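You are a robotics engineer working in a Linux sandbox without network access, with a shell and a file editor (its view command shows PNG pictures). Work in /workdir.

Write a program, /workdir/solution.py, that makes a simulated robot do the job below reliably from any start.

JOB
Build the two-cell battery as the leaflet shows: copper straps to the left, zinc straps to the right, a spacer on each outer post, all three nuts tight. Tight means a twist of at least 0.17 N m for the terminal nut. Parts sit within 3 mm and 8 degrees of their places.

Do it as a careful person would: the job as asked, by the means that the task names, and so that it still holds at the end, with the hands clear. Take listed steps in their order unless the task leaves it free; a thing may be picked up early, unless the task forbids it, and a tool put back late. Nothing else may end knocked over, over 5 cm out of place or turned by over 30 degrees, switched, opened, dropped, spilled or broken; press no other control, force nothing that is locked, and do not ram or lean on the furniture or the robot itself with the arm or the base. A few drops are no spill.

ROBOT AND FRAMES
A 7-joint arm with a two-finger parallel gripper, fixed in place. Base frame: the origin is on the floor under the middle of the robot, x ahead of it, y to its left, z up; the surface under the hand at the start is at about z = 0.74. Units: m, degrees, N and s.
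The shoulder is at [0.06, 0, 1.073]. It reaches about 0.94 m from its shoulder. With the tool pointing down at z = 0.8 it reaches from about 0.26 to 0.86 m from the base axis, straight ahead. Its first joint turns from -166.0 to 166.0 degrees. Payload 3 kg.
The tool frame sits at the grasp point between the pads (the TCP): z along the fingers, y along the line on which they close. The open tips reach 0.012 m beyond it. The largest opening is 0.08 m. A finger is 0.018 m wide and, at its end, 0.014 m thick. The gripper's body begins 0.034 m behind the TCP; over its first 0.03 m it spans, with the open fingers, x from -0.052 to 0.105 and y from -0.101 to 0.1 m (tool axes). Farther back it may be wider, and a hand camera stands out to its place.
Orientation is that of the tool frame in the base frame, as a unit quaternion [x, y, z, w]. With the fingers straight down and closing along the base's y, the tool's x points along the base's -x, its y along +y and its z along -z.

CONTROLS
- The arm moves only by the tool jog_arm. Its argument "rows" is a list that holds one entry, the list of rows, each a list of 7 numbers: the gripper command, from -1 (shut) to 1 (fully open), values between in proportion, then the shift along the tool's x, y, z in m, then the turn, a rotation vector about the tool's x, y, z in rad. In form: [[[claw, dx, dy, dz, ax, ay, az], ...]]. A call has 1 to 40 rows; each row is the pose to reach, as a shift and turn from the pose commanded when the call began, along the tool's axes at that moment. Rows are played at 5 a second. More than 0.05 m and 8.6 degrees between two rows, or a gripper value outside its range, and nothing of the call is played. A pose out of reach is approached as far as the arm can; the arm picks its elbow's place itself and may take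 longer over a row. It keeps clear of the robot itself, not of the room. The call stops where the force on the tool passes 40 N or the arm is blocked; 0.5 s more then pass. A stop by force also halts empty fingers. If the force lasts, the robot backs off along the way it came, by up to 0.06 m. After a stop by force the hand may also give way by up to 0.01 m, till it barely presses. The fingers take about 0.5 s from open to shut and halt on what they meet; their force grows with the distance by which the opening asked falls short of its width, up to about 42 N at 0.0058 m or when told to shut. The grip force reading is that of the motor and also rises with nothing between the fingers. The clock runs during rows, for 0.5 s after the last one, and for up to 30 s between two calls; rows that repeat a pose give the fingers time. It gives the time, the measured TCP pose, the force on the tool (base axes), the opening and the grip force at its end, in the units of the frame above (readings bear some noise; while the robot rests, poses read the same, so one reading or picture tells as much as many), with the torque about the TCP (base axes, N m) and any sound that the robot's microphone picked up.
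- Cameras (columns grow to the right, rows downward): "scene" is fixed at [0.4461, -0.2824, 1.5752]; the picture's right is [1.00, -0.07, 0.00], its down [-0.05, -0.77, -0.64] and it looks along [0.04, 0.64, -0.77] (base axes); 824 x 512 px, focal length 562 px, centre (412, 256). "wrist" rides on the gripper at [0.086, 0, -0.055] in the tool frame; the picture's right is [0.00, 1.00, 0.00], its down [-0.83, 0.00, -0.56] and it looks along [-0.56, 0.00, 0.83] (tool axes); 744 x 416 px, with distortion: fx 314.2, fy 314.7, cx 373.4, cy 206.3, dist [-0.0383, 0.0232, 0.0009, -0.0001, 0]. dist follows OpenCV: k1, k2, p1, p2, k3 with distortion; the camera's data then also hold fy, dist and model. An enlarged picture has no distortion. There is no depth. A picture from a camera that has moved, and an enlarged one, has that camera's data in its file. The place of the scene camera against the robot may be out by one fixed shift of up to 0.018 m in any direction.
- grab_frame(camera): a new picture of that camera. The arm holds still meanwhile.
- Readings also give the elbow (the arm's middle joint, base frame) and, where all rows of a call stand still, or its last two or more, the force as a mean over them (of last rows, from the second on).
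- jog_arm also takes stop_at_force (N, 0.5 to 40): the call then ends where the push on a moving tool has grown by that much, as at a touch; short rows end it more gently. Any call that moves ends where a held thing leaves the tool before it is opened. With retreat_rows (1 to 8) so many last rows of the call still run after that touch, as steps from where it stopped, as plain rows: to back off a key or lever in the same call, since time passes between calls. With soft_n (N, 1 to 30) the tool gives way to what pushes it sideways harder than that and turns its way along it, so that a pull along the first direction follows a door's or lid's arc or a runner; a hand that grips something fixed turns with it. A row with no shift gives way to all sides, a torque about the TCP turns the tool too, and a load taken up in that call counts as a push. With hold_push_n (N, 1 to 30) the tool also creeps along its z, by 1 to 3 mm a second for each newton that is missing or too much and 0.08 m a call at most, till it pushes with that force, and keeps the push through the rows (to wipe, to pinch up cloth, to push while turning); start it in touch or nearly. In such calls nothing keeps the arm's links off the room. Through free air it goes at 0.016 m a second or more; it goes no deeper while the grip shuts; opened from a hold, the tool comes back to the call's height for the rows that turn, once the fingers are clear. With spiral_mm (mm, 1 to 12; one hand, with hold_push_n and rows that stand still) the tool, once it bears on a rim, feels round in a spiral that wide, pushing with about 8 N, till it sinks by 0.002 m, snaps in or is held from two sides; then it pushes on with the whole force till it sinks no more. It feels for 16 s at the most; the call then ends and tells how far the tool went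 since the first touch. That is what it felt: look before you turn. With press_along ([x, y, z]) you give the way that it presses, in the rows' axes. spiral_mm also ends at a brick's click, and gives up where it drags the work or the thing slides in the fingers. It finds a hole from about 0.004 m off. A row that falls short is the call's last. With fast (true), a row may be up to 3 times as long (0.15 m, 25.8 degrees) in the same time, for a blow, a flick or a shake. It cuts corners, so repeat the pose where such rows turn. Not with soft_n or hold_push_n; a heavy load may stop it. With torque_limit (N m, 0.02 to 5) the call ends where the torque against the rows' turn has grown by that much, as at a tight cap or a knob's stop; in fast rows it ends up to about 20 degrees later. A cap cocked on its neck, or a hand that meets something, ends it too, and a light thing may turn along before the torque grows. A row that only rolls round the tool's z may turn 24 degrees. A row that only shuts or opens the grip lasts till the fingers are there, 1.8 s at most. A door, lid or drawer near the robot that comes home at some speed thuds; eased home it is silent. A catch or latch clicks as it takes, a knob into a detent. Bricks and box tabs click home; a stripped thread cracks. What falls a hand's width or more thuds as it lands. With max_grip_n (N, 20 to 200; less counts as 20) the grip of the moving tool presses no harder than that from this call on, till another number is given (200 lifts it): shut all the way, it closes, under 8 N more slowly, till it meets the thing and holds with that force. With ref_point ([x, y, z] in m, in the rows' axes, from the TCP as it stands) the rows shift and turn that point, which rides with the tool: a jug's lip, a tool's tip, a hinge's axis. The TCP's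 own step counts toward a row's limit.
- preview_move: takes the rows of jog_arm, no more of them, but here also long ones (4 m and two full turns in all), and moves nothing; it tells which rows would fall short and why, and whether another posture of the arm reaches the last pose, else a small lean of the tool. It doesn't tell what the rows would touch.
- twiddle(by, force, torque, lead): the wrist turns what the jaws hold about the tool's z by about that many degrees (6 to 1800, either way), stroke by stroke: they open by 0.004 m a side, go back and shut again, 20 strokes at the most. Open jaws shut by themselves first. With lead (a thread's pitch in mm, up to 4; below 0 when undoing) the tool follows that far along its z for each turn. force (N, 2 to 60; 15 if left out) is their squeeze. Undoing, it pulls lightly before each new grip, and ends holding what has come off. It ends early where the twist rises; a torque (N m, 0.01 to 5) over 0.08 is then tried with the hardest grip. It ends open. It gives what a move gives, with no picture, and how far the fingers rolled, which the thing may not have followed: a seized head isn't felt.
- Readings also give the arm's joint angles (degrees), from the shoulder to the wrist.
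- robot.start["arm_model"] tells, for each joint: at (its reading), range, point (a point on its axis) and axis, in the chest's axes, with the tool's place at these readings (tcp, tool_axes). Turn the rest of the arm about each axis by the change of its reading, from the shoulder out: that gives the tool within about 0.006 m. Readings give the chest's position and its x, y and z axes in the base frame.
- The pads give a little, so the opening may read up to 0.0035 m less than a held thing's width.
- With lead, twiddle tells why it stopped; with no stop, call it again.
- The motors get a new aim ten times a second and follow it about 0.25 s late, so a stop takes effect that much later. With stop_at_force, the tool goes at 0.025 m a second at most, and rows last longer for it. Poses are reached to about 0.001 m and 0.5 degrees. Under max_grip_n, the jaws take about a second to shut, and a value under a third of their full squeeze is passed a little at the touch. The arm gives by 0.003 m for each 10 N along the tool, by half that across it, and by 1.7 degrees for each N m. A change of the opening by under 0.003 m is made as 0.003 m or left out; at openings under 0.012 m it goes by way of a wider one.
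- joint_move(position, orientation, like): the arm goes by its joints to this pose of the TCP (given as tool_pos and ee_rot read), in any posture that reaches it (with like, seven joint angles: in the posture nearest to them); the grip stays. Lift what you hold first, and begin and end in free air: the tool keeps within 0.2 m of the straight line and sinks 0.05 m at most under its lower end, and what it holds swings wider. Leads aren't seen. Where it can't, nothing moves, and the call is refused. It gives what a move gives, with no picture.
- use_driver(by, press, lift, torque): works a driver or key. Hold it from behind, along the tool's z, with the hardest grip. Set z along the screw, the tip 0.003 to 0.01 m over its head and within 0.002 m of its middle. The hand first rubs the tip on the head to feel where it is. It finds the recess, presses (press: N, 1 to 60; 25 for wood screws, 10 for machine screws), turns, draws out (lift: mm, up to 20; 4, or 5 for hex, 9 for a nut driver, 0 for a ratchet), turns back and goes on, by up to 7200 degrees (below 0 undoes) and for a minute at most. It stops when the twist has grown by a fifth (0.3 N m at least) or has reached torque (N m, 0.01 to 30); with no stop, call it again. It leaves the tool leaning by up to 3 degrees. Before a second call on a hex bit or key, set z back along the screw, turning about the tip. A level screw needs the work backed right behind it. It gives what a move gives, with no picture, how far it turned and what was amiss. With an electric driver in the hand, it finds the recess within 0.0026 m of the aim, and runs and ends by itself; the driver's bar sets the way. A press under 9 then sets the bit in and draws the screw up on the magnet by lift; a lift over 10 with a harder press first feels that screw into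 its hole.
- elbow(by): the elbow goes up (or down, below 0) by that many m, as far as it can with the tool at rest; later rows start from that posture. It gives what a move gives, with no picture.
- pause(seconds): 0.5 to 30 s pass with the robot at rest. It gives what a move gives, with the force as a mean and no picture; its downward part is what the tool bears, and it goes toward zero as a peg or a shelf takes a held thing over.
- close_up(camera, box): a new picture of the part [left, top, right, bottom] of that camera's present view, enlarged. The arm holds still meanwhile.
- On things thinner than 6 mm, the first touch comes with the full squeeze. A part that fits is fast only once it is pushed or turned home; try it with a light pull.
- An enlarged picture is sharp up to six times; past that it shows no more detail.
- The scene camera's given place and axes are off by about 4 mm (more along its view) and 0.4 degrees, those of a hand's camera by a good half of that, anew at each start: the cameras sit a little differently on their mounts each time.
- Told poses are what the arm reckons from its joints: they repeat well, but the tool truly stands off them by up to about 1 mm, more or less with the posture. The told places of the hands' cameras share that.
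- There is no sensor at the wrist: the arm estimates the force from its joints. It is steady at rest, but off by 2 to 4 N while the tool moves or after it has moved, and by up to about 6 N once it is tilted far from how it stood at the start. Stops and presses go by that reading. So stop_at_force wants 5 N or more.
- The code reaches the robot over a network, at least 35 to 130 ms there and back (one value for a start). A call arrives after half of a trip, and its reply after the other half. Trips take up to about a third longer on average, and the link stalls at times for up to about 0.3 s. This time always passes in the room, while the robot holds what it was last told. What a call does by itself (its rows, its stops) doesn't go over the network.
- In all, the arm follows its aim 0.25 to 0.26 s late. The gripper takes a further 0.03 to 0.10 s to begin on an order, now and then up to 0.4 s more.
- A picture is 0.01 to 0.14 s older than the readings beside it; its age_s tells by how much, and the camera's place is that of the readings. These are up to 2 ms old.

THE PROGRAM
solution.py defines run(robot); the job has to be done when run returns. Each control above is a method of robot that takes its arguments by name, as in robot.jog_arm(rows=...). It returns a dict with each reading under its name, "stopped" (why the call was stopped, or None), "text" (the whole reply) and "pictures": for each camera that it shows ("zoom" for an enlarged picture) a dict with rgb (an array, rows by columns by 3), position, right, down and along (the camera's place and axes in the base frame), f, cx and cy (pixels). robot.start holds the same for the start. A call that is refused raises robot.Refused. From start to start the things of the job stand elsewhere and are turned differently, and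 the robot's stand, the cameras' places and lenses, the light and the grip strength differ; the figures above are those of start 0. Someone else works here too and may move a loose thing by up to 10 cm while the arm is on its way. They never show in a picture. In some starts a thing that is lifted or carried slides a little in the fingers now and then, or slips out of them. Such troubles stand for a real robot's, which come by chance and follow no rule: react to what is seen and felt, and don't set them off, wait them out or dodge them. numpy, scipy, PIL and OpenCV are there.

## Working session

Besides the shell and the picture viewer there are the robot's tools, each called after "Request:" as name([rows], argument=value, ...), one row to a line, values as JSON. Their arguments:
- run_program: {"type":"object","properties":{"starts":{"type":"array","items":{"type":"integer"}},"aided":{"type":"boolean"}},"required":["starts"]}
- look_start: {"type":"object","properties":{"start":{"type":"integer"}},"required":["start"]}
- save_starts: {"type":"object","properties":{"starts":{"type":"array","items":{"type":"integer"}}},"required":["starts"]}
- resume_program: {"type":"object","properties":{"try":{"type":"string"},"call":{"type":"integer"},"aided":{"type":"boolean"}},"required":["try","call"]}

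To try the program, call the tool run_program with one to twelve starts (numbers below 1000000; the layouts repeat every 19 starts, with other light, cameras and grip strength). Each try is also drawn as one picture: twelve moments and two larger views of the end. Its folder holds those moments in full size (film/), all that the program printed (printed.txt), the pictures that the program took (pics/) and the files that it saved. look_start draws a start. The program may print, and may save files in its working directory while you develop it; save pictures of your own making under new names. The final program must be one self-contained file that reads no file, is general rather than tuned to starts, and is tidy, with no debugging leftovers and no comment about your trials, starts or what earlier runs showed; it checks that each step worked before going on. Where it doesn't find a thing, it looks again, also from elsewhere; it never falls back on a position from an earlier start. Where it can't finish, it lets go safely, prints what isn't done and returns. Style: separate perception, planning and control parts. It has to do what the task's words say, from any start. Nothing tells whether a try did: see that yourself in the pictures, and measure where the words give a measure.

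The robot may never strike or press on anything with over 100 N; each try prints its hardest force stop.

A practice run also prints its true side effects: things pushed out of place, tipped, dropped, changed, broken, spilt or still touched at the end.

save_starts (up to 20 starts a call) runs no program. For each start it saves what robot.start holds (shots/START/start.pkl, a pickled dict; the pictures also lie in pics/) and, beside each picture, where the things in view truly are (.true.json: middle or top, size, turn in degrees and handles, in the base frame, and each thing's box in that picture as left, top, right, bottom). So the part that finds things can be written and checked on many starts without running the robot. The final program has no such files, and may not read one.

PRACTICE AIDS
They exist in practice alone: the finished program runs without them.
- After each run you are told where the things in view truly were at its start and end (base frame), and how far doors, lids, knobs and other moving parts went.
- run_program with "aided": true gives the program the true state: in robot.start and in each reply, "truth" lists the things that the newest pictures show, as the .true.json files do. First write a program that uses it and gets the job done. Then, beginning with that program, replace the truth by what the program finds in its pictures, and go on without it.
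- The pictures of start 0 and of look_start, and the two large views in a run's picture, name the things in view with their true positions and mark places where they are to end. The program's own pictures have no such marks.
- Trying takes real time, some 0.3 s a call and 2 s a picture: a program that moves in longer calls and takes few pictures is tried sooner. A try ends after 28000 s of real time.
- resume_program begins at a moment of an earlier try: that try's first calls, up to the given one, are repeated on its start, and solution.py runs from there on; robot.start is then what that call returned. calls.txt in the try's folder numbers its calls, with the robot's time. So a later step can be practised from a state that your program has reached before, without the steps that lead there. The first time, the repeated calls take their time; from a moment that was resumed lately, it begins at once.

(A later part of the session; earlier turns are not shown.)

```bash
cd /workdir; cat dev/src/10_geometry.py dev/src/20_shapes.py dev/src/25_scene.py
```

```text
"""Builds the two-cell battery: jars, copper sleeves, pots, spacers, zinc rods, nuts.

Every thing is described by a few tubes and boxes. Perception matches the edges of
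these shapes to pictures of the wrist camera, planning picks grasps and regrasps that
keep the hand clear of them, and control carries the moves out and checks each step.
Lengths are in metres, angles in degrees, poses are 4 x 4 matrices.
"""
import itertools
from contextlib import contextmanager, suppress
from dataclasses import dataclass, field, replace
from functools import cache, cached_property

import cv2
import numpy as np
from scipy.optimize import least_squares
from scipy.spatial.transform import Rotation, Slerp

# ======================================================================================
# Geometry
# ======================================================================================

EX, EY, UP = np.eye(3)


def unit(v):
    return v / np.maximum(np.linalg.norm(v, axis=-1, keepdims=True), 1e-12)


def heading(angle):
    a = np.radians(angle)
    return np.stack([np.cos(a), np.sin(a), np.zeros_like(a)], axis=-1)


def bearing(v):
    return np.degrees(np.arctan2(v[..., 1], v[..., 0]))


def wrap(angle, middle=0.0):
    return (angle - middle + 180.0) % 360.0 - 180.0 + middle


def turn(axis, angle):
    """Rotation matrices about an axis, for one angle or an array of them."""
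    return Rotation.from_rotvec(np.multiply.outer(np.radians(angle), axis)).as_matrix()


def pose(position=(0.0, 0.0, 0.0), rotation=np.eye(3)):
    position, rotation = np.asarray(position, float), np.asarray(rotation, float)
    T = np.zeros(np.broadcast_shapes(position.shape[:-1], rotation.shape[:-2]) + (4, 4))
    T[..., :3, :3], T[..., :3, 3], T[..., 3, 3] = rotation, position, 1.0
    return T


def invert(T):
    return np.linalg.inv(T)


def apply(T, points):
    """Points (n, 3), or one point, carried by one pose or by a stack of poses."""
    points = np.asarray(points, T.dtype)
    if points.ndim == 1:
        return T[..., :3, :3] @ points + T[..., :3, 3]
    return points @ np.swapaxes(T[..., :3, :3], -1, -2) + T[..., None, :3, 3]


def shifted(T, offset):
    return pose(T[..., :3, 3] + offset, T[..., :3, :3])


def at_height(T, z):
    return shifted(T, UP * (z - T[2, 3]))


def midway(A, B):
    half = Rotation.from_matrix(A[:3, :3].T @ B[:3, :3]).as_rotvec() / 2
    return pose((A[:3, 3] + B[:3, 3]) / 2, A[:3, :3] @ Rotation.from_rotvec(half).as_matrix())


def separation(A, B):
    """Distance and angle between poses."""
    between = np.swapaxes(A[..., :3, :3], -1, -2) @ B[..., :3, :3]
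    return (np.linalg.norm(A[..., :3, 3] - B[..., :3, 3], axis=-1),
            np.degrees(Rotation.from_matrix(between).magnitude()))


def lean(T):
    """Angle between the z axis of a pose and the upward direction."""
    return np.degrees(np.arccos(np.clip(T[..., 2, 2], -1.0, 1.0)))


def span(a, b):
    return np.linalg.norm((np.asarray(a) - b)[..., :2], axis=-1)


def grid(*axes):
    return np.stack(np.meshgrid(*axes, indexing="ij"), axis=-1).reshape(-1, len(axes))


def steps(low, high, step):
    return np.linspace(low, high, int(np.ceil((high - low) / step - 1e-9)) + 1)


# ======================================================================================
# The shapes of the kit
# ======================================================================================

def slab(start, ray, low, high):
    """The stretch of each ray that lies between two bounds."""
    ray = np.where(np.abs(ray) < 1e-9, 1e-9, ray)
    a, b = (low - start) / ray, (high - start) / ray
    return np.minimum(a, b), np.maximum(a, b)


def shared(*stretches):
    """The length that stretches of rays have in common, from just past their start."""
    begins, ends = zip(*stretches)
    return np.maximum(np.min(ends, axis=0) - np.maximum(np.max(begins, axis=0), 3e-4), 0.0)


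@dataclass
class Tube:
    """Upright tube, or a solid cylinder if it has no bore. A floor closes the bore.

    Bevel and sink are the chamfers of its outer and inner rims.
    """
    material: str
    radius: float
    low: float
    high: float
    bore: float = 0.0
    floor: float = 0.0
    x: float = 0.0
    bevel: float = 0.0
    sink: float = 0.0

    @property
    def middle(self):
        return np.array([self.x, 0.0, (self.low + self.high) / 2])

    def distance(self, p):
        """Signed distance to the outer hull."""
        side = np.hypot(p[..., 0] - self.x, p[..., 1]) - self.radius
        end = np.maximum(self.low - p[..., 2], p[..., 2] - self.high)
        outside = np.hypot(np.maximum(side, 0), np.maximum(end, 0))
        return outside + np.minimum(np.maximum(side, end), 0)

    def blocks(self, start, ray):
        """Which rays of sight run through the wall."""
        if self.material == "glass":
            return np.zeros(len(start), bool)
        flat, way = start[:, :2] - [self.x, 0.0], ray[:, :2]
        speed = (way ** 2).sum(axis=1) + 1e-12
        nearest = -(flat * way).sum(axis=1) / speed
        gap = ((flat + way * nearest[:, None]) ** 2).sum(axis=1)
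        outer, inner = (np.sqrt(np.maximum(r * r - gap, 0.0) / speed)
                        for r in (self.radius, self.bore))
        cut = max(self.bevel, self.sink)
        solid = slab(start[:, 2], ray[:, 2], self.low + cut, self.high - cut)
        hollow = slab(start[:, 2], ray[:, 2], self.low + max(cut, self.floor), self.high - cut)
        return (shared(solid, (nearest - outer, nearest + outer))
                - shared(hollow, (nearest - inner, nearest + inner))) > 3e-4

    def ring(self, radius, z, count):
        out = heading(np.arange(count) * 360.0 / count)
        return out * radius + [self.x, 0.0, z], out

    def edges(self, step):
        """Rows of point, tangent and the normals of the two faces that meet there."""
        corners = []
        for z, up in ((self.high, 1), (self.low, -1)):
            rims = [(self.radius, self.bevel, 1)]
            if self.bore and (up > 0 or not self.floor):
                rims.append((self.bore, self.sink, -1))
            for radius, cut, side in rims:
                if cut:
                    corners.append((radius - side * cut, z, (0, up), (side, up)))
                    corners.append((radius, z - up * cut, (side, up), (side, 0)))
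                else:
                    corners.append((radius, z, (0, up), (side, 0)))
        rows = []
        for radius, z, *normals in corners:
            p, out = self.ring(radius, z, max(10, int(6.3 * (radius + 0.006) / step)))
            faces = [unit(side * out + up * UP) for side, up in normals]
            rows.append(np.stack([p, np.cross(UP, out), *faces], axis=1))
        return np.concatenate(rows)

    def outline(self, eye, step):
        """The two lines along which the side is seen edge-on, for one eye or many."""
        to_eye = (eye - [self.x, 0.0, 0.0]) * [1, 1, 0]
        far = np.maximum(np.linalg.norm(to_eye, axis=-1, keepdims=True), 1e-6)
        c = np.minimum(self.radius / far, 1.0)
        toward, across = to_eye / far * c, np.cross(UP, to_eye / far) * np.sqrt(1 - c * c)
        count = int((self.high - self.low) / step)
        z = self.low + (self.high - self.low) * (np.arange(count) + 0.5) / max(count, 1)
        axis = np.outer(z, UP) + [self.x, 0.0, 0.0]
        return np.concatenate([axis + self.radius * (toward + s * across)[..., None, :]
                               for s in (1, -1)], axis=-2)

    def core(self, step):
        """A few points inside the wall."""
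        levels = np.clip(round((self.high - self.low) / step), 1, 5)
        heights = self.low + (self.high - self.low) * (np.arange(levels) + 0.5) / levels
        return np.concatenate([self.ring((self.radius + self.bore) / 2, z, 5)[0] for z in heights])

    def hull(self, step):
        rings = [(self.radius, z) for z in steps(self.low, self.high, step)]
        rings += itertools.product(steps(0.0, self.radius, step)[:-1], (self.low, self.high))
        return np.concatenate([self.ring(r, z, 1 + int(6.3 * r / step))[0] for r, z in rings])


@dataclass
class Box:
    material: str
    low: tuple
    high: tuple

    @property
    def middle(self):
        return np.add(self.low, self.high) / 2

    def distance(self, p):
        q = np.maximum(np.subtract(self.low, p), np.subtract(p, self.high))
        return np.linalg.norm(np.maximum(q, 0), axis=-1) + np.minimum(q.max(axis=-1), 0)

    def blocks(self, start, ray):
        begins, ends = slab(start, ray, np.array(self.low), np.array(self.high))
        return shared(*zip(begins.T, ends.T)) > 3e-4

    def edges(self, step):
        rows, axes = [], np.eye(3)
        for a, sb, sc in itertools.product(range(3), (-1, 1), (-1, 1)):
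            b, c = (a + 1) % 3, (a + 2) % 3
            count = int((self.high[a] - self.low[a]) / step)
            for k in range(count):
                p = np.where(sb * axes[b] + sc * axes[c] > 0, self.high, self.low)
                p[a] += (self.high[a] - self.low[a]) * (k + 0.5) / count
                rows.append([p, axes[a], sb * axes[b], sc * axes[c]])
        return np.array(rows).reshape(-1, 4, 3)

    def outline(self, eye, step):
        return np.zeros(eye.shape[:-1] + (0, 3))

    def core(self, step):
        size = np.subtract(self.high, self.low)
        counts = np.clip(np.round(size / min(step, size.max() / 4)), 1, 4)
        return self.low + size * grid(*[(np.arange(n) + 0.5) / n for n in counts])

    def hull(self, step):
        p = grid(*[steps(a, b, step) for a, b in zip(self.low, self.high)])
        return p[self.distance(p) > -1e-6]


@dataclass(eq=False)
class Shape:
    """A rigid thing: origin under its axis, z up, x toward its strap if it has one.

    The first piece is the body. Fine edges are sampled at the given step. Mark is the
    index of the piece whose colour is the easiest to spot.
    """
    name: str
    pieces: list
    step: float
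    lug: Tube = None
    mark: int = 0

    @property
    def body(self):
        return self.pieces[0]

    @property
    def middle(self):
        return self.body.middle

    @cached_property
    def hull(self):
        return np.concatenate([piece.hull(4 * self.step) for piece in self.pieces])

    @cached_property
    def skin(self):
        return np.concatenate([piece.hull(0.0025) for piece in self.pieces]).astype(np.float32)

    @cached_property
    def size(self):
        return np.linalg.norm(self.hull - self.middle, axis=1).max()

    @cached_property
    def fine_edges(self):
        return self.edges(self.step)

    @cached_property
    def coarse_edges(self):
        return self.edges(4 * self.step)

    @cached_property
    def cores(self):
        """For each material, points that lie within it."""
        materials = dict.fromkeys(piece.material for piece in self.pieces)
        return {m: np.concatenate([p.core(12 * self.step) for p in self.pieces if p.material == m])
                for m in materials}

    @property
    def round(self):
        return isinstance(self.body, Tube) and not self.lug

    def edges(self, step):
        """The edges of all pieces, but for those that are buried in another piece."""
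        rows = []
        for piece in self.pieces:
            edges = piece.edges(step)
            beside = edges[:, 0] + 3e-4 * (edges[:, 2] + edges[:, 3])
            gaps = [other.distance(beside) for other in self.pieces if other is not piece]
            rows.append(edges[np.min(gaps + [np.ones(len(edges))], axis=0) > 0])
        return np.concatenate(rows)

    def blocks(self, start, ray):
        return np.any([piece.blocks(start, ray) for piece in self.pieces], axis=0)

    def distance(self, p):
        return np.min([piece.distance(p) for piece in self.pieces], axis=0)


def lug_at(top):
    return Tube("brass", 0.009, top - 0.004, top, bore=0.00347, sink=0.0007, x=STRAP_REACH)


TABLE_Z = 0.74
POST_PITCH, STRAP_REACH = 0.100, 0.050
THREAD, THREAD_LEAD = 0.006, 0.001
BASE_TOP, SEAT_TOP, FLANGE_TOP, STUD_TOP = 0.012, 0.0226, 0.102, 0.121

SLEEVE_LUG, ROD_LUG = lug_at(0.090), lug_at(0.090)
JAR = Shape("jar", [Tube("glass", 0.0294, 0.0, 0.058, bore=0.0275, floor=0.004)], 0.002)
SLEEVE = Shape("copper sleeve", [
    Tube("copper", 0.0245, 0.0, 0.070, bore=0.0237),
    Box("copper", (0.0227, -0.006, 0.070), (0.0243, 0.006, 0.0888)),
    Box("copper", (0.0227, -0.006, 0.0872), (0.0420, 0.006, 0.0888)),
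    SLEEVE_LUG], 0.0015, lug=SLEEVE_LUG)
POT = Shape("porous pot", [Tube("clay", 0.017, 0.0, 0.082, bore=0.0139, floor=0.004)], 0.0015)
ROD = Shape("zinc rod", [
    Tube("steel", 0.007, 0.0, 0.105, bevel=0.001),
    Box("steel", (0.006, -0.005, 0.087), (0.042, 0.005, 0.089)),
    ROD_LUG], 0.0012, lug=ROD_LUG, mark=2)
SPACER = Shape("spacer", [Tube("steel", 0.01005, 0.0, 0.004, bore=0.00347, sink=0.0007)], 0.0008)
NUT = Shape("nut", [
    Tube("brass", 0.01156, 0.004, 0.014, bore=0.0033, bevel=0.001),
    Tube("brass", 0.008, 0.0, 0.004, bore=0.0033)], 0.0008)

PARTS = (JAR, SLEEVE, POT, ROD, SPACER, NUT)

POST_PIECES = [Tube("brass", 0.010, FLANGE_TOP - 0.005, FLANGE_TOP),
               Tube("brass", 0.003, FLANGE_TOP, STUD_TOP, bevel=0.001),
               Tube("black", 0.009, BASE_TOP, FLANGE_TOP - 0.005)]
POST = Shape("post", POST_PIECES, 0.0008)
BASE = Shape("base", [
    Box("dark wood", (-0.1446, -0.0496, 0.0), (0.1446, 0.0496, BASE_TOP)),
    Box("red", (-0.118, -0.045, BASE_TOP), (-0.082, -0.027, BASE_TOP + 0.0002)),
    *[Tube("black", 0.036, BASE_TOP, SEAT_TOP, bore=0.032, x=x) for x in (-0.05, 0.05)],
    *[Tube(t.material, t.radius, t.low, t.high, x=x * POST_PITCH, bevel=t.bevel)
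      for t in POST_PIECES for x in (-1, 0, 1)]], 0.002)
BOARD = Shape("parts board", [
    Box("wood", (-0.125, -0.024, 0.0), (0.125, 0.024, 0.008)),
    *[Box("pedestal", (x - 0.005, -0.020, 0.008), (x + 0.005, 0.020, 0.016))
      for x in (0.05, 0.10)]], 0.003)
BLOCK = Shape("rod block", [Box("wood", (-0.05, -0.05, 0.0), (0.05, 0.05, 0.04))], 0.003)
SOCKET_FLOOR = 0.005
LEAFLET = Shape("leaflet", [Box("print", (0.0, -0.21, 0.0), (0.001, 0.21, 0.326))], 0.005)
LEAFLET_LEAN = 35.6


# ======================================================================================
# What is known of the scene
# ======================================================================================

@dataclass(eq=False)
class Thing:
    shape: Shape
    pose: np.ndarray
    settled: bool = False


@dataclass
class Scene:
    """The table's origin is the middle of its near edge, and its x points away.

    Sockets are the poses in the block from which rods have been drawn. Barred are tool poses
    that the arm has failed to get to.
    """
    table: np.ndarray
    table_size: np.ndarray
    things: list = field(default_factory=list)
    sockets: list = field(default_factory=list)
    barred: list = field(default_factory=list)

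    def all(self, shape):
        return [thing for thing in self.things if thing.shape is shape]

    def loose(self, shape):
        return [thing for thing in self.all(shape) if not thing.settled]

    def take(self, part):
        self.things.remove(part)
        if part.shape is ROD and lean(part.pose) < 10.0 and part.pose[2, 3] < TABLE_Z + 0.012:
            self.sockets.append(upright(part.pose, SOCKET.depth * UP))

    def free_sockets(self):
        rods = [rod.pose[:3, 3] for rod in self.all(ROD)]
        return [T for T in self.sockets if all(span(T[:3, 3], rod) > 0.01 for rod in rods)]

    def overhang(self, points):
        """How far points lie beyond the table's sides or its far edge."""
        local = apply(invert(self.table), points)
        return np.maximum(local[..., 0] - self.table_size[0],
                          np.abs(local[..., 1]) - self.table_size[1] / 2)

    def besides(self, *left_out):
        return [(t.shape, t.pose) for t in self.things if t not in left_out]


class Ground:
    """Height map of the table and what stands on it, widened by several margins.

    Whatever clears the map can also be lifted straight up. Beyond the table there may
    be walls, except on the robot's side.
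    """
    CELL = 0.002
    MARGINS = np.array([0.002, 0.004, 0.008, 0.014, 0.022], np.float32)

    def __init__(self, scene, without=(), walls=2.0):
        self.barred = scene.barred
        self.frame = invert(scene.table @ pose((-0.2, -0.7, 0.0)))
        heights = np.full((int(1.2 / self.CELL), int(1.4 / self.CELL)), walls, np.float32)
        self.shape = heights.shape
        depth, half = scene.table_size / [1, 2]
        heights[:round((0.2 + depth) / self.CELL),
                round((0.7 - half) / self.CELL):round((0.7 + half) / self.CELL)] = TABLE_Z
        heights[:round(0.17 / self.CELL)] = TABLE_Z
        for thing in scene.things:
            if thing not in without:
                points = apply(thing.pose, thing.shape.skin)
                np.maximum.at(heights.ravel(), self.cells(points), points[:, 2])
        discs = [cv2.getStructuringElement(cv2.MORPH_ELLIPSE, (2 * round(m / self.CELL) + 1,) * 2)
                 for m in self.MARGINS]
        self.maps = np.stack([cv2.dilate(heights, disc).ravel() for disc in discs], axis=1)

    def cells(self, points):
        frame = self.frame.astype(points.dtype)
        xy = (points[..., :2] @ frame[:2, :2].T + frame[:2, 3]) / self.CELL
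        row, column = (np.clip(xy[..., k].astype(np.int32), 0, self.shape[k] - 1) for k in (0, 1))
        return row * self.shape[1] + column

    def height(self, points, level=0):
        return self.maps[self.cells(points), level]

    def headroom(self, T, points):
        """For each pose and margin, the least height of the points over the map."""
        room = [np.zeros((0, len(self.MARGINS)))]
        for first in range(0, len(T), 128):
            placed = apply(T[first:first + 128].astype(np.float32), points)
            room.append((placed[..., 2:] - self.maps[self.cells(placed)]).min(axis=1))
        return np.concatenate(room)
```

```bash
cd /workdir; cat dev/src/30_vision.py dev/src/35_search.py
```

```text
# ======================================================================================
# Perception: pictures, and matching shapes to them
# ======================================================================================

# A tint is log(R/G), log(B/G), counted from that of the table top. The tints of a material
# lie within some width of a line between two ends.
TINTS = {
    "table": ((-0.02, 0.02), (0.01, -0.01), 0.045),
    "brass": ((0.20, -0.50), (0.42, -1.05), 0.10),
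    "copper": ((0.50, -0.33), (0.90, -0.70), 0.08),
    "clay": ((0.20, -0.20), (0.24, -0.26), 0.045),
    "steel": ((0.09, -0.09), (0.16, -0.18), 0.05),
    "paper": ((0.11, -0.11), (0.16, -0.16), 0.05),
    "wood": ((0.33, -0.38), (0.46, -0.54), 0.06),
    "dark wood": ((0.28, -0.15), (0.45, -0.32), 0.06),
    "red": ((0.55, -0.12), (1.10, -0.17), 0.09),
}
DIRECTIONS = 8
FAIR = 0.48


class Camera:
    """What has been learnt about the wrist camera: its seat and its colour cast."""

    def __init__(self):
        self.seat = pose()
        self.cast = np.zeros(2, np.float32)


class View:
    """One undistorted picture. Cover holds, for each pixel, how far off a finger hides it."""

    def __init__(self, picture, camera, fingers=()):
        self.rgb = np.asarray(picture["rgb"], np.uint8)
        axes = np.column_stack([picture["right"], picture["down"], picture["along"]])
        self.told = pose(picture["position"], Rotation.from_matrix(axes).as_matrix())
        self.f = float(picture["f"])
        self.centre = np.array([picture["cx"], picture["cy"]], np.float32) - 0.5
        self.camera = camera
        self.height, self.width = self.rgb.shape[:2]
        self.cover = np.full((self.height, self.width), np.inf, np.float32)
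        for uv, depth in sorted(map(self.project, fingers), key=lambda seen: -seen[1].min()):
            outline = cv2.convexHull(np.clip(uv, -1e4, 1e4).astype(np.int32))
            cv2.fillConvexPoly(self.cover, outline, depth.min())
        self.maps = {}

    @property
    def pose(self):
        return self.told @ self.camera.seat

    @property
    def eye(self):
        return self.pose[:3, 3]

    def pixels(self, local):
        depth = np.maximum(local[..., 2], 1e-3)
        return local[..., :2] * (self.f / depth)[..., None] + self.centre, depth

    def project(self, points):
        return self.pixels(apply(invert(self.pose), points))

    def cells(self, uv, depth):
        """Flat pixel indices, and whether a point at that depth shows there."""
        u, v = np.rint(uv[..., 0]), np.rint(uv[..., 1])
        inside = (u >= 2) & (u < self.width - 2) & (v >= 2) & (v < self.height - 2)
        index = np.where(inside, v * self.width + u, 0).astype(np.int32)
        return index, inside & (depth < self.cover.ravel()[index])

    def blurred(self, width):
        return cv2.GaussianBlur(self.rgb.astype(np.float32), (0, 0), width) + 8.0

    @cached_property
    def tint(self):
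        logs = np.log(self.blurred(0.7))
        return cv2.GaussianBlur(logs[..., ::2] - logs[..., 1:2], (0, 0), 0.7)

    @cached_property
    def slopes(self):
        """Colour gradients along u and v, in units of the picture's own noise."""
        sharp, level, slopes = self.blurred(0.7), self.blurred(3.0), []
        for way in ((1, 0), (0, 1)):
            slope = cv2.Sobel(sharp, cv2.CV_32F, *way, scale=0.125) / level
            colour = cv2.GaussianBlur(slope[..., ::2] - slope[..., 1:2], (0, 0), 0.7)
            slopes.append(np.dstack([slope.mean(axis=2), colour]))
        du, dv = slopes
        noise = np.median(np.linalg.norm(du[::3, ::3], axis=2))
        return du / (2.5 * noise + 0.004), dv / (2.5 * noise + 0.004)

    def edge_strength(self, du, dv, nu, nv):
        across, along = du * nu + dv * nv, du * nv - dv * nu
        across, along = (np.sqrt(np.einsum("...c,...c", g, g)) for g in (across, along))
        return np.maximum(across - along, 0.0)

    def edge_map(self, spread):
        """For each direction of an edge's normal: is there one within spread pixels?"""
        if spread not in self.maps:
            disc = cv2.getStructuringElement(cv2.MORPH_ELLIPSE, (2 * spread + 1,) * 2)
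            layers = []
            for nu, nv, _ in heading(np.arange(DIRECTIONS) * 180.0 / DIRECTIONS).tolist():
                strength = self.edge_strength(*self.slopes, nu, nv)
                layer = cv2.dilate(strength ** 2 / (strength ** 2 + 4.0), disc)
                layers.append(cv2.GaussianBlur(layer, (0, 0), 0.5 * spread + 0.3))
            layers = np.maximum(np.array(layers) - 0.5 * np.mean(layers, axis=0), 0.0)
            self.maps[spread] = (255 * layers).astype(np.uint8).reshape(DIRECTIONS, -1)
        return self.maps[spread]

    def likeness(self, material):
        """How much each pixel looks like the material, from 0 to 255."""
        if material not in self.maps:
            first, last, width = map(np.float32, TINTS[material])
            line, off = last - first, self.tint - self.camera.cast - first
            off -= np.clip(off @ line / (line @ line), 0, 1)[..., None] * line
            far = (off[..., 0] ** 2 + off[..., 1] ** 2) / width ** 2
            self.maps[material] = (255 / (1 + far ** 2)).astype(np.uint8)
        return self.maps[material]


@dataclass
class Fit:
    """Quality is how well the edges in sight match, seen their share and count their number."""
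    pose: np.ndarray
    quality: float = 0.0
    seen: float = 0.0
    count: int = 0

    @property
    def evidence(self):
        return (self.quality - FAIR) * self.count


def visible_edges(shape, T, view, others):
    """Points and tangents, in the base frame, of the edges that the view shows."""
    eye = apply(invert(T), view.eye)
    rows = shape.fine_edges
    rays = unit(eye - rows[:, 0])
    rows = rows[np.einsum("nkc,nc->nk", rows[:, 2:], rays).max(axis=1) > 0.05]
    sides = np.concatenate([piece.outline(eye, shape.step) for piece in shape.pieces])
    points = apply(T, np.concatenate([rows[:, 0], sides]))
    tangents = np.concatenate([rows[:, 1], np.tile(UP, (len(sides), 1))]) @ T[:3, :3].T
    shown = view.cells(*view.project(points))[1]
    total = len(points)
    points, tangents = points[shown], tangents[shown]
    rays = unit(view.eye - points)
    free = np.ones(len(points), bool)
    for other, place in [(shape, T), *others]:
        to_other = apply(place, other.middle) - points
        if (np.linalg.norm(np.cross(to_other, rays), axis=1) < other.size).any():
            free &= ~other.blocks(apply(invert(place), points), rays @ place[:3, :3])
    return points[free], tangents[free], free.sum() / max(total, 1)


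def edge_candidates(view, points, tangents, pivot, reach, keep=5):
    """Looks across each edge point for edges in the picture.

    Gives their offsets and weights, the size of a pixel, and how a small shift and a
    turn about the pivot move the point across its edge. All lengths are metres there.
    """
    uv, depth = view.project(points)
    along = unit(view.project(points + 1e-4 * tangents)[0] - uv)
    normal = np.column_stack([along[:, 1], -along[:, 0]])
    pixel = depth / view.f
    slant = -np.einsum("nc,nc->n", normal, uv - view.centre) / view.f
    across = np.column_stack([normal, slant]) @ view.pose[:3, :3].T
    jacobian = np.hstack([across, np.cross(points - pivot, across)])
    half = int(np.clip(reach / np.median(pixel), 3, 90))
    offsets = np.arange(-half, half + 1, dtype=np.float32)
    where = (uv[:, None] + normal[:, None] * offsets[:, None]).astype(np.float32)
    du, dv = (cv2.remap(s, where, None, cv2.INTER_LINEAR) for s in view.slopes)
    strength = view.edge_strength(du, dv, normal[:, None, :1], normal[:, None, 1:])
    strength *= view.cells(where, depth[:, None])[1]
    a, b, c = strength[:, :-2], strength[:, 1:-1], strength[:, 2:]
    weight = np.where((b > a) & (b >= c), b ** 2 / (b ** 2 + 2.0), 0.0)
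    exact = offsets[1:-1] + np.clip(0.5 * (a - c) / np.minimum(a - 2 * b + c, -1e-6), -1, 1)
    best = np.argsort(-weight, axis=1)[:, :keep]
    return (np.take_along_axis(exact, best, 1) * pixel[:, None],
            np.take_along_axis(weight, best, 1), pixel, jacobian)


def fit_shape(shape, guess, views, slack, reach, frame=np.eye(3), others=(), pivot=None):
    """Moves a shape till its edges lie on those of the pictures.

    Slack holds the expected errors of the guess: three shifts and three turns along the
    axes of the frame, about the pivot. Reach is how far off an edge may be at first.
    """
    pivot = shape.middle if pivot is None else pivot
    root = np.kron(np.eye(2), frame) * np.r_[slack[:3], np.radians(slack[3:])]
    prior = np.linalg.inv(root @ root.T)
    random = np.random.default_rng(0)
    T, moved, quality, seen = guess, np.zeros(6), 0.0, 0.0
    for width, starts in ((reach, 40), (reach / 2.5, 12), (reach / 6, 1), (0.0, 0)):
        centre = apply(T, pivot)
        edges = [(v, *visible_edges(shape, T, v, others)) for v in views]
        found = [edge_candidates(v, p, t, centre, width) for v, p, t, _ in edges if len(p) > 5]
        if not found:
            return Fit(guess)
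        offset, weight, pixel, J = (np.concatenate(column) for column in zip(*found))
        sharp = np.hypot(0.6 * pixel, 0.00008)[:, None]
        if not starts:
            quality = (weight * np.exp(-0.125 * (offset / sharp) ** 2)).max(axis=1).mean()
            seen = sum(share for *_, share in edges)
            break
        x = random.normal(size=(starts, 6)) @ root.T
        x *= np.minimum(1.0, 0.4 * width / np.sqrt(((x @ J.T) ** 2).mean(axis=1)))[:, None]
        x[0] = 0.0
        for blur in width * np.array([0.25, 0.17, 0.12, 0.08, 0.05, 0.03, 0.015, 0.0, 0.0]):
            sigma = np.hypot(sharp, blur)
            miss = offset - (x @ J.T)[..., None]
            vote = weight * np.exp(-0.5 * (miss / sigma) ** 2)
            mass = vote.sum(axis=2) + 0.15
            scale = 0.3 / (mass * sigma[:, 0] ** 2)
            H = np.einsum("kn,ni,nj->kij", (mass - 0.15) * scale, J, J, optimize=True) + prior
            g = ((vote * miss).sum(axis=2) * scale) @ J - (x + moved) @ prior
            x += np.linalg.solve(H, g[..., None])[..., 0]
        cost = 0.5 * np.einsum("ki,ij,kj->k", x + moved, prior, x + moved)
        step = x[np.argmax(0.3 * np.log(mass).sum(axis=1) - cost)]
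        moved += step
        R = Rotation.from_rotvec(step[3:]).as_matrix()
        T = pose(centre + step[:3] - R @ centre, R) @ T
    return Fit(T, float(quality), float(seen), len(offset))


def calibrate(camera, base, views, rounds=2):
    """Finds the camera's true seat from views of the base. Gives the base's pose, or None."""
    marks = []
    for view in views:
        fit = fit_shape(BASE, base, [view], (0.003, 0.003, 0.003, 0.5, 0.5, 0.8), 0.009)
        if fit.quality > 0.4:
            points = visible_edges(BASE, fit.pose, view, ())[0][::5]
            marks.append((view, apply(invert(fit.pose), points), view.project(points)[0]))
    if len(marks) < 3:
        return None

    def poses(x):
        x = x * [*[0.002] * 3, *[0.004] * 3, 0.02, 0.02, 0.0003, 5.0]
        seat = pose(x[:3], Rotation.from_rotvec(x[3:6]).as_matrix())
        return seat, at_height(base, TABLE_Z) @ pose(x[6:9], turn(UP, x[9]))

    def misses(x):
        seat, place = poses(x)
        rows = [x]
        for view, local, seen in marks:
            uv, depth = view.pixels(apply(invert(view.told @ seat) @ place, local))
            miss = (uv - seen) * depth[:, None] / view.f
            rows.append(miss.ravel() / (0.0001 * np.sqrt(len(local))))
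        return np.concatenate(rows)

    camera.seat, base = poses(least_squares(misses, np.zeros(10), diff_step=1e-3).x)
    return base if rounds == 1 else calibrate(camera, base, views, rounds - 1)


# ======================================================================================
# Perception: finding the table and the things on it
# ======================================================================================

def blue_pixels(view):
    blueness = cv2.GaussianBlur(view.tint[..., 1] - view.tint[..., 0], (0, 0), 2.0)
    return (blueness > np.percentile(blueness, 90) - 0.11) & np.isinf(view.cover)


def find_table(views):
    """The rectangle round the blue table top, as an empty scene. None if there is none."""
    cell = 0.005
    ticks = np.arange(-1.3, 1.3, cell)
    floor = grid(ticks, ticks, [TABLE_Z])
    blue = np.zeros(len(floor), bool)
    for view in views:
        uv, depth = view.project(floor)
        index, shown = view.cells(uv, depth)
        blue |= shown & (depth > 0.05) & blue_pixels(view).ravel()[index]
    mask = cv2.morphologyEx(blue.reshape(len(ticks), -1).astype(np.uint8), cv2.MORPH_OPEN,
                            np.ones((3, 3), np.uint8))
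    count, labels, stats, _ = cv2.connectedComponentsWithStats(
        cv2.dilate(mask, np.ones((19, 19), np.uint8)))
    if count < 2:
        return None
    top = floor[((labels == 1 + stats[1:, cv2.CC_STAT_AREA].argmax()) & (mask > 0)).ravel()]
    middle, size, angle = cv2.minAreaRect(top[:, :2].astype(np.float32))
    middle = np.r_[middle, 0.0]
    quarters = round((bearing(middle) - angle) / 90.0)
    size, angle = np.roll(size, quarters) + cell, angle + 90.0 * quarters
    return Scene(pose(middle - heading(angle) * size[0] / 2, turn(UP, angle)), size)


def in_pieces(function, poses, size=2000):
    return np.concatenate([function(poses[k:k + size]) for k in range(0, len(poses), size)])


def colour_match(cores, poses, views):
    """For a stack of poses: how much the views show each material at its points."""
    total, weight = np.zeros(len(poses)), np.zeros(len(poses))
    for view in views:
        relative = (invert(view.pose) @ poses).astype(np.float32)
        for material in [material for material in cores if material in TINTS]:
            index, shown = view.cells(*view.pixels(apply(relative, cores[material])))
            total += (view.likeness(material).ravel()[index] * shown).mean(axis=1)
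            weight += shown.mean(axis=1)
    return total / 255 / (weight + 0.3)


def edge_match(shape, poses, views, tolerance, most=60):
    """For a stack of poses: how well the views show the shape's edges near there."""
    edges = shape.coarse_edges[::1 + len(shape.coarse_edges) // most].astype(np.float32)
    total, weight = np.zeros(len(poses)), np.zeros(len(poses))
    for view in views:
        uv, depth = view.project(apply(poses, shape.middle))
        margin = view.f * shape.size / depth
        near = (np.abs(uv - view.centre) < view.centre.max() + margin[:, None]).all(axis=1)
        if not near.any():
            continue
        relative = (invert(view.pose) @ poses[near]).astype(np.float32)
        eye = -np.einsum("nji,nj->ni", relative[:, :3, :3], relative[:, :3, 3])
        facing = np.any([eye @ edges[:, k].T > (edges[:, k] * edges[:, 0]).sum(axis=1)
                         for k in (2, 3)], axis=0)
        sides = shape.body.outline(eye, 6 * shape.step).astype(np.float32)
        points = np.concatenate([apply(relative, edges[:, 0]), apply(relative, sides)], axis=1)
        tangents = np.concatenate([edges[:, 1], np.tile(np.float32(UP), (sides.shape[1], 1))])
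        t = tangents @ np.swapaxes(relative[:, :3, :3], 1, 2)
        du, dv = (t[..., k] * points[..., 2] - t[..., 2] * points[..., k] for k in (0, 1))
        direction = np.rint(np.arctan2(du, -dv) * (DIRECTIONS / np.pi)).astype(int) % DIRECTIONS
        index, shown = view.cells(*view.pixels(points))
        facing = np.hstack([facing, np.ones(sides.shape[:2], bool)])
        spread = tolerance * view.f / np.median(depth[near])
        found = view.edge_map(2 if spread < 3.2 else 5)[direction, index]
        count = np.maximum(facing.sum(axis=1), 1)
        total[near] += (found * (shown & facing)).sum(axis=1) / count
        weight[near] += (shown & facing).sum(axis=1) / count
    return total / 255 / (weight + 0.5)


def clashes(shape, poses, scene):
    """Which poses would put the shape's body inside a thing that is already known."""
    core = shape.cores[shape.body.material]
    inside = np.zeros((len(poses), len(core)), bool)
    for other, place in scene.besides():
        near = np.linalg.norm(apply(poses, shape.middle) - apply(place, other.middle),
                              axis=1) < shape.size + other.size
        nests = getattr(other.body, "bore", 0.0) > getattr(shape.body, "radius", 1.0)
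        if near.any() and not nests:
            inside[near] |= other.distance(apply(invert(place) @ poses[near], core)) < 0.0005
    return inside.mean(axis=1) > 0.45


def distinct(shape, poses, scores, count, apart):
    """Indices of the best poses that differ by some distance, two at most for one place."""
    marks = [shape.middle, 2 * shape.middle] + ([] if shape.round else [shape.size * EX])
    marks, chosen, scores = apply(poses, np.array(marks)), [], scores.copy()
    while len(chosen) < count and scores.max() > 0:
        chosen.append(scores.argmax())
        gaps = np.linalg.norm(marks - marks[chosen[-1]], axis=2)
        same_place = gaps[:, 0] < apart
        scores[same_place if same_place[chosen].sum() > 1 else gaps.max(axis=1) < apart] = 0
    return chosen


def colour_at(piece, points, views):
    """How much the views show the piece's colour round each of the points."""
    total, seen = np.zeros(len(points)), np.full(len(points), 0.3)
    breadth = np.median(np.ptp(piece.hull(0.01), axis=0))
    for view in views:
        uv, depth = view.project(points)
        index, shown = view.cells(uv, depth)
        if shown.any():
            blur = 1 + int(0.6 * breadth * view.f / np.median(depth[shown]))
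            total += cv2.blur(view.likeness(piece.material), (blur, blur)).ravel()[index] * shown
            seen += shown
    return total / 255 / seen


def resting_poses(shape, stance, spots, views, tolerance, most):
    """Poses of a shape that rests in the stance, turned any way, on some of the spots."""
    turns = np.arange(0.0, 360.0, np.degrees(min(1.6 * tolerance / shape.size, 0.8)))
    rotations = turn(UP, [0.0] if shape.round and abs(stance[2, 2]) > 0.99 else turns) @ stance
    mark = shape.pieces[shape.mark]
    places = spots - UP * ((shape.hull - mark.middle) @ stance[2]).min()
    if mark.material in TINTS:
        colour = colour_at(mark, places, views)
        best = np.argsort(-colour)[:most // len(rotations)]
        places = places[best[colour[best] > 0.08]]
    return pose(places[:, None] - rotations @ mark.middle, rotations).reshape(-1, 4, 4)


def guesses(shape, stances, spots, views, scene, tolerance, count):
    """The most likely rough poses of a shape."""
    def first_look(T):
        if shape is JAR:
            return edge_match(shape, T, views, tolerance, most=24)
        return colour_match(shape.cores, T, views)

    poses, scores = np.zeros((0, 4, 4)), np.zeros(0)
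    for stance in stances:
        more = resting_poses(shape, stance, spots, views, tolerance, 100000 // len(stances))
        if len(more):
            poses, scores = np.r_[poses, more], np.r_[scores, in_pieces(first_look, more)]
            best = np.argsort(-scores)[:15000]
            poses, scores = poses[best], scores[best]
    poses = poses[~clashes(shape, poses, scene)][:5000]
    if not len(poses):
        return []
    scores = in_pieces(lambda T: edge_match(shape, T, views, tolerance, most=100)
                       * (0.3 + colour_match(shape.cores, T, views)), poses)
    return poses[distinct(shape, poses, scores, count, 0.5 * shape.size)]


def find_leaflet(views, scene):
    """The leaflet faces the robot and leans back. Its white margin borders on the table."""
    half, stance = LEAFLET.body.high[1], turn(EY, LEAFLET_LEAN)
    across, up = np.linspace(-half + 0.01, half - 0.01, 8), np.linspace(0.02, 0.14, 3)
    margin = np.r_[grid([0.0], across, [0.007]), grid([0.0], [0.007 - half, half - 0.007], up)]
    border = np.r_[grid([0.0], across, [-0.012]), grid([0.0], [-0.012 - half, half + 0.012], [0.02])]
    depth, width = scene.table_size
    places = grid(np.arange(0.2, depth, 0.008), np.arange(half - width / 2, width / 2 - half, 0.008),
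                  [TABLE_Z])
    poses = scene.table @ pose(places[:, None], turn(UP, np.arange(-30.0, 31.0, 2.0)) @ stance)
    poses = poses.reshape(-1, 4, 4)
    scores = in_pieces(lambda T: colour_match({"paper": margin}, T, views)
                       * colour_match({"table": border}, T, views), poses)
    if scores.max() < 0.2:
        return None
    return Thing(LEAFLET, poses[scores.argmax()])


def upright(T, pivot):
    """The pose stood upright by the least turn about a point of the thing."""
    axis = unit(np.cross(T[:3, 2], UP))
    R = turn(axis, lean(T)) @ T[:3, :3]
    return pose(apply(T, pivot) - R @ pivot, R)


def end_for_end(shape, T):
    return T @ pose(2 * shape.middle, turn(EX, 180.0))


def best_views(shape, T, views, count):
    """The views that show the most of a thing, and largest."""
    def worth(view):
        uv, depth = view.project(apply(T, shape.hull[::7]))
        return view.cells(uv, depth)[1].mean() ** 2 * view.f / np.median(depth)
    return sorted(views, key=worth, reverse=True)[:count]


def locate(shape, guess, views, others, error=0.003):
    """Refines a rough pose. A thing counts as level unless a leaning pose fits clearly better."""
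    views = best_views(shape, guess, views, 4)
    yaw = np.degrees(error / shape.size) if not shape.round else 0.01
    level = Fit(guess)
    if lean(guess) < 30:
        level = fit_shape(shape, upright(guess, shape.middle), views,
                          (error, error, 0.0005, 0.1, 0.1, yaw), 3 * error, others=others)
        if shape not in PARTS:
            return level
    tilt = np.degrees(min(error / shape.size, 0.2))
    free = fit_shape(shape, guess, views, (error, error, 0.003, tilt, tilt, tilt), 3 * error,
                     others=others)
    return free if free.quality > level.quality + 0.05 else level


def right_way_up(shape, fit, views, others, bias=1.0):
    """Turns a fit end for end, if the views speak for that more than bias times as much."""
    flipped = locate(shape, end_for_end(shape, fit.pose), views, others)
    return flipped if flipped.evidence > bias * max(fit.evidence, 20.0) else fit


def locate_held(shape, tool, hold, view, others):
    """Refines a part's pose in the fingers. It can slide and turn, but only along the pads."""
    fits = []
    for shift, angle in ((0.002, 4.0), (0.005, 12.0)):
        slack = (shift, 0.0005, 1.3 * shift, 0.7, angle, 1.5 * angle)
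        fits.append(fit_shape(shape, tool @ hold, [view], slack, 4 * shift, tool[:3, :3], others,
                              pivot=invert(hold)[:3, 3]))
        if fits[-1].quality > 0.62:
            break
    return max(fits, key=lambda fit: fit.quality)


def locate_post(post, view, others):
    """How far a post shows off its place, across the line of sight."""
    tip = apply(post, STUD_TOP * UP)
    sight = unit(tip - view.eye)
    level = unit(np.cross(UP, sight))
    frame = np.column_stack([level, np.cross(sight, level), sight])
    fit = fit_shape(POST, post, [view], (0.001, 0.001, 1e-5, 0.01, 0.01, 0.01), 0.003, frame,
                    others, pivot=STUD_TOP * UP)
    return apply(fit.pose, STUD_TOP * UP) - tip if fit.quality > FAIR else np.zeros(3)


def lying_stances(shape, tilt=90.0):
    """The two ways for a part to lie on its side; a lug then rests on the table too."""
    if shape.round:
        return turn(EY, [tilt, -tilt])
    roll = np.degrees(np.arccos((shape.body.radius - shape.lug.radius) / STRAP_REACH))
    return turn(EY, tilt) @ turn(UP, [roll, -roll])


def stances(shape, anyhow):
    """How a thing may rest: as it is put out for the job, or anyhow after a fall."""
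    if not anyhow:
        return turn(EY, [0.0, 25.0, 90.0] if shape is NUT else [0.0])
    leaning = np.array([20.0, 40.0, 58.0, 75.0])
    if shape is SPACER:
        return turn(EY, np.r_[0.0, leaning])
    if shape.round:
        return turn(EY, np.r_[0.0, leaning, 90.0, 180.0 - leaning, 180.0])
    rolls = turn(UP, np.arange(0.0, 360.0, 45.0))
    return np.concatenate([turn(EY, [0.0, 180.0]), lying_stances(shape),
                           *[turn(EY, tilt) @ rolls for tilt in (30.0, 60.0, 90.0, 115.0, 150.0)]])


def search(shape, views, scene, near=None, anyhow=False, count=5):
    """Fits of the shape to the views, the best first. Near is a point and a radius."""
    tolerance = 0.003 if shape in PARTS else 0.007
    depth, width = scene.table_size
    spots = apply(scene.table, grid(np.arange(0.0, depth, 1.4 * tolerance),
                                    np.arange(-width / 2, width / 2, 1.4 * tolerance), [TABLE_Z]))
    if near:
        spots = spots[span(spots, near[0]) < near[1]]
    supports = Ground(scene, [t for t in scene.things if t.shape not in (BASE, BOARD, BLOCK)])
    raised = np.column_stack([spots[:, :2], supports.height(spots, 2 if shape is ROD else 0)])
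    anywhere = np.r_[spots, raised[np.abs(raised[:, 2] - TABLE_Z - 0.025) < 0.02]]
    usual = {NUT: anywhere, SPACER: anywhere, ROD: spots + SOCKET_FLOOR * UP}.get(shape, spots)
    rough = [*guesses(shape, stances(shape, False), usual, views, scene, tolerance, count)]
    if anyhow and shape in PARTS:
        rough += [*guesses(shape, stances(shape, True), anywhere, views, scene, tolerance, count)]
    fits = [locate(shape, T, views, scene.besides(), tolerance) for T in rough]
    fits = [right_way_up(shape, fit, views, scene.besides())
            if shape in (JAR, POT, NUT) and lean(fit.pose) > 30.0 else fit
            for fit in fits if fit.quality > FAIR and fit.seen > 0.5]
    return sorted(fits, key=lambda fit: -fit.quality * (
        1.0 + colour_match(shape.cores, fit.pose[None], views)[0]))
```

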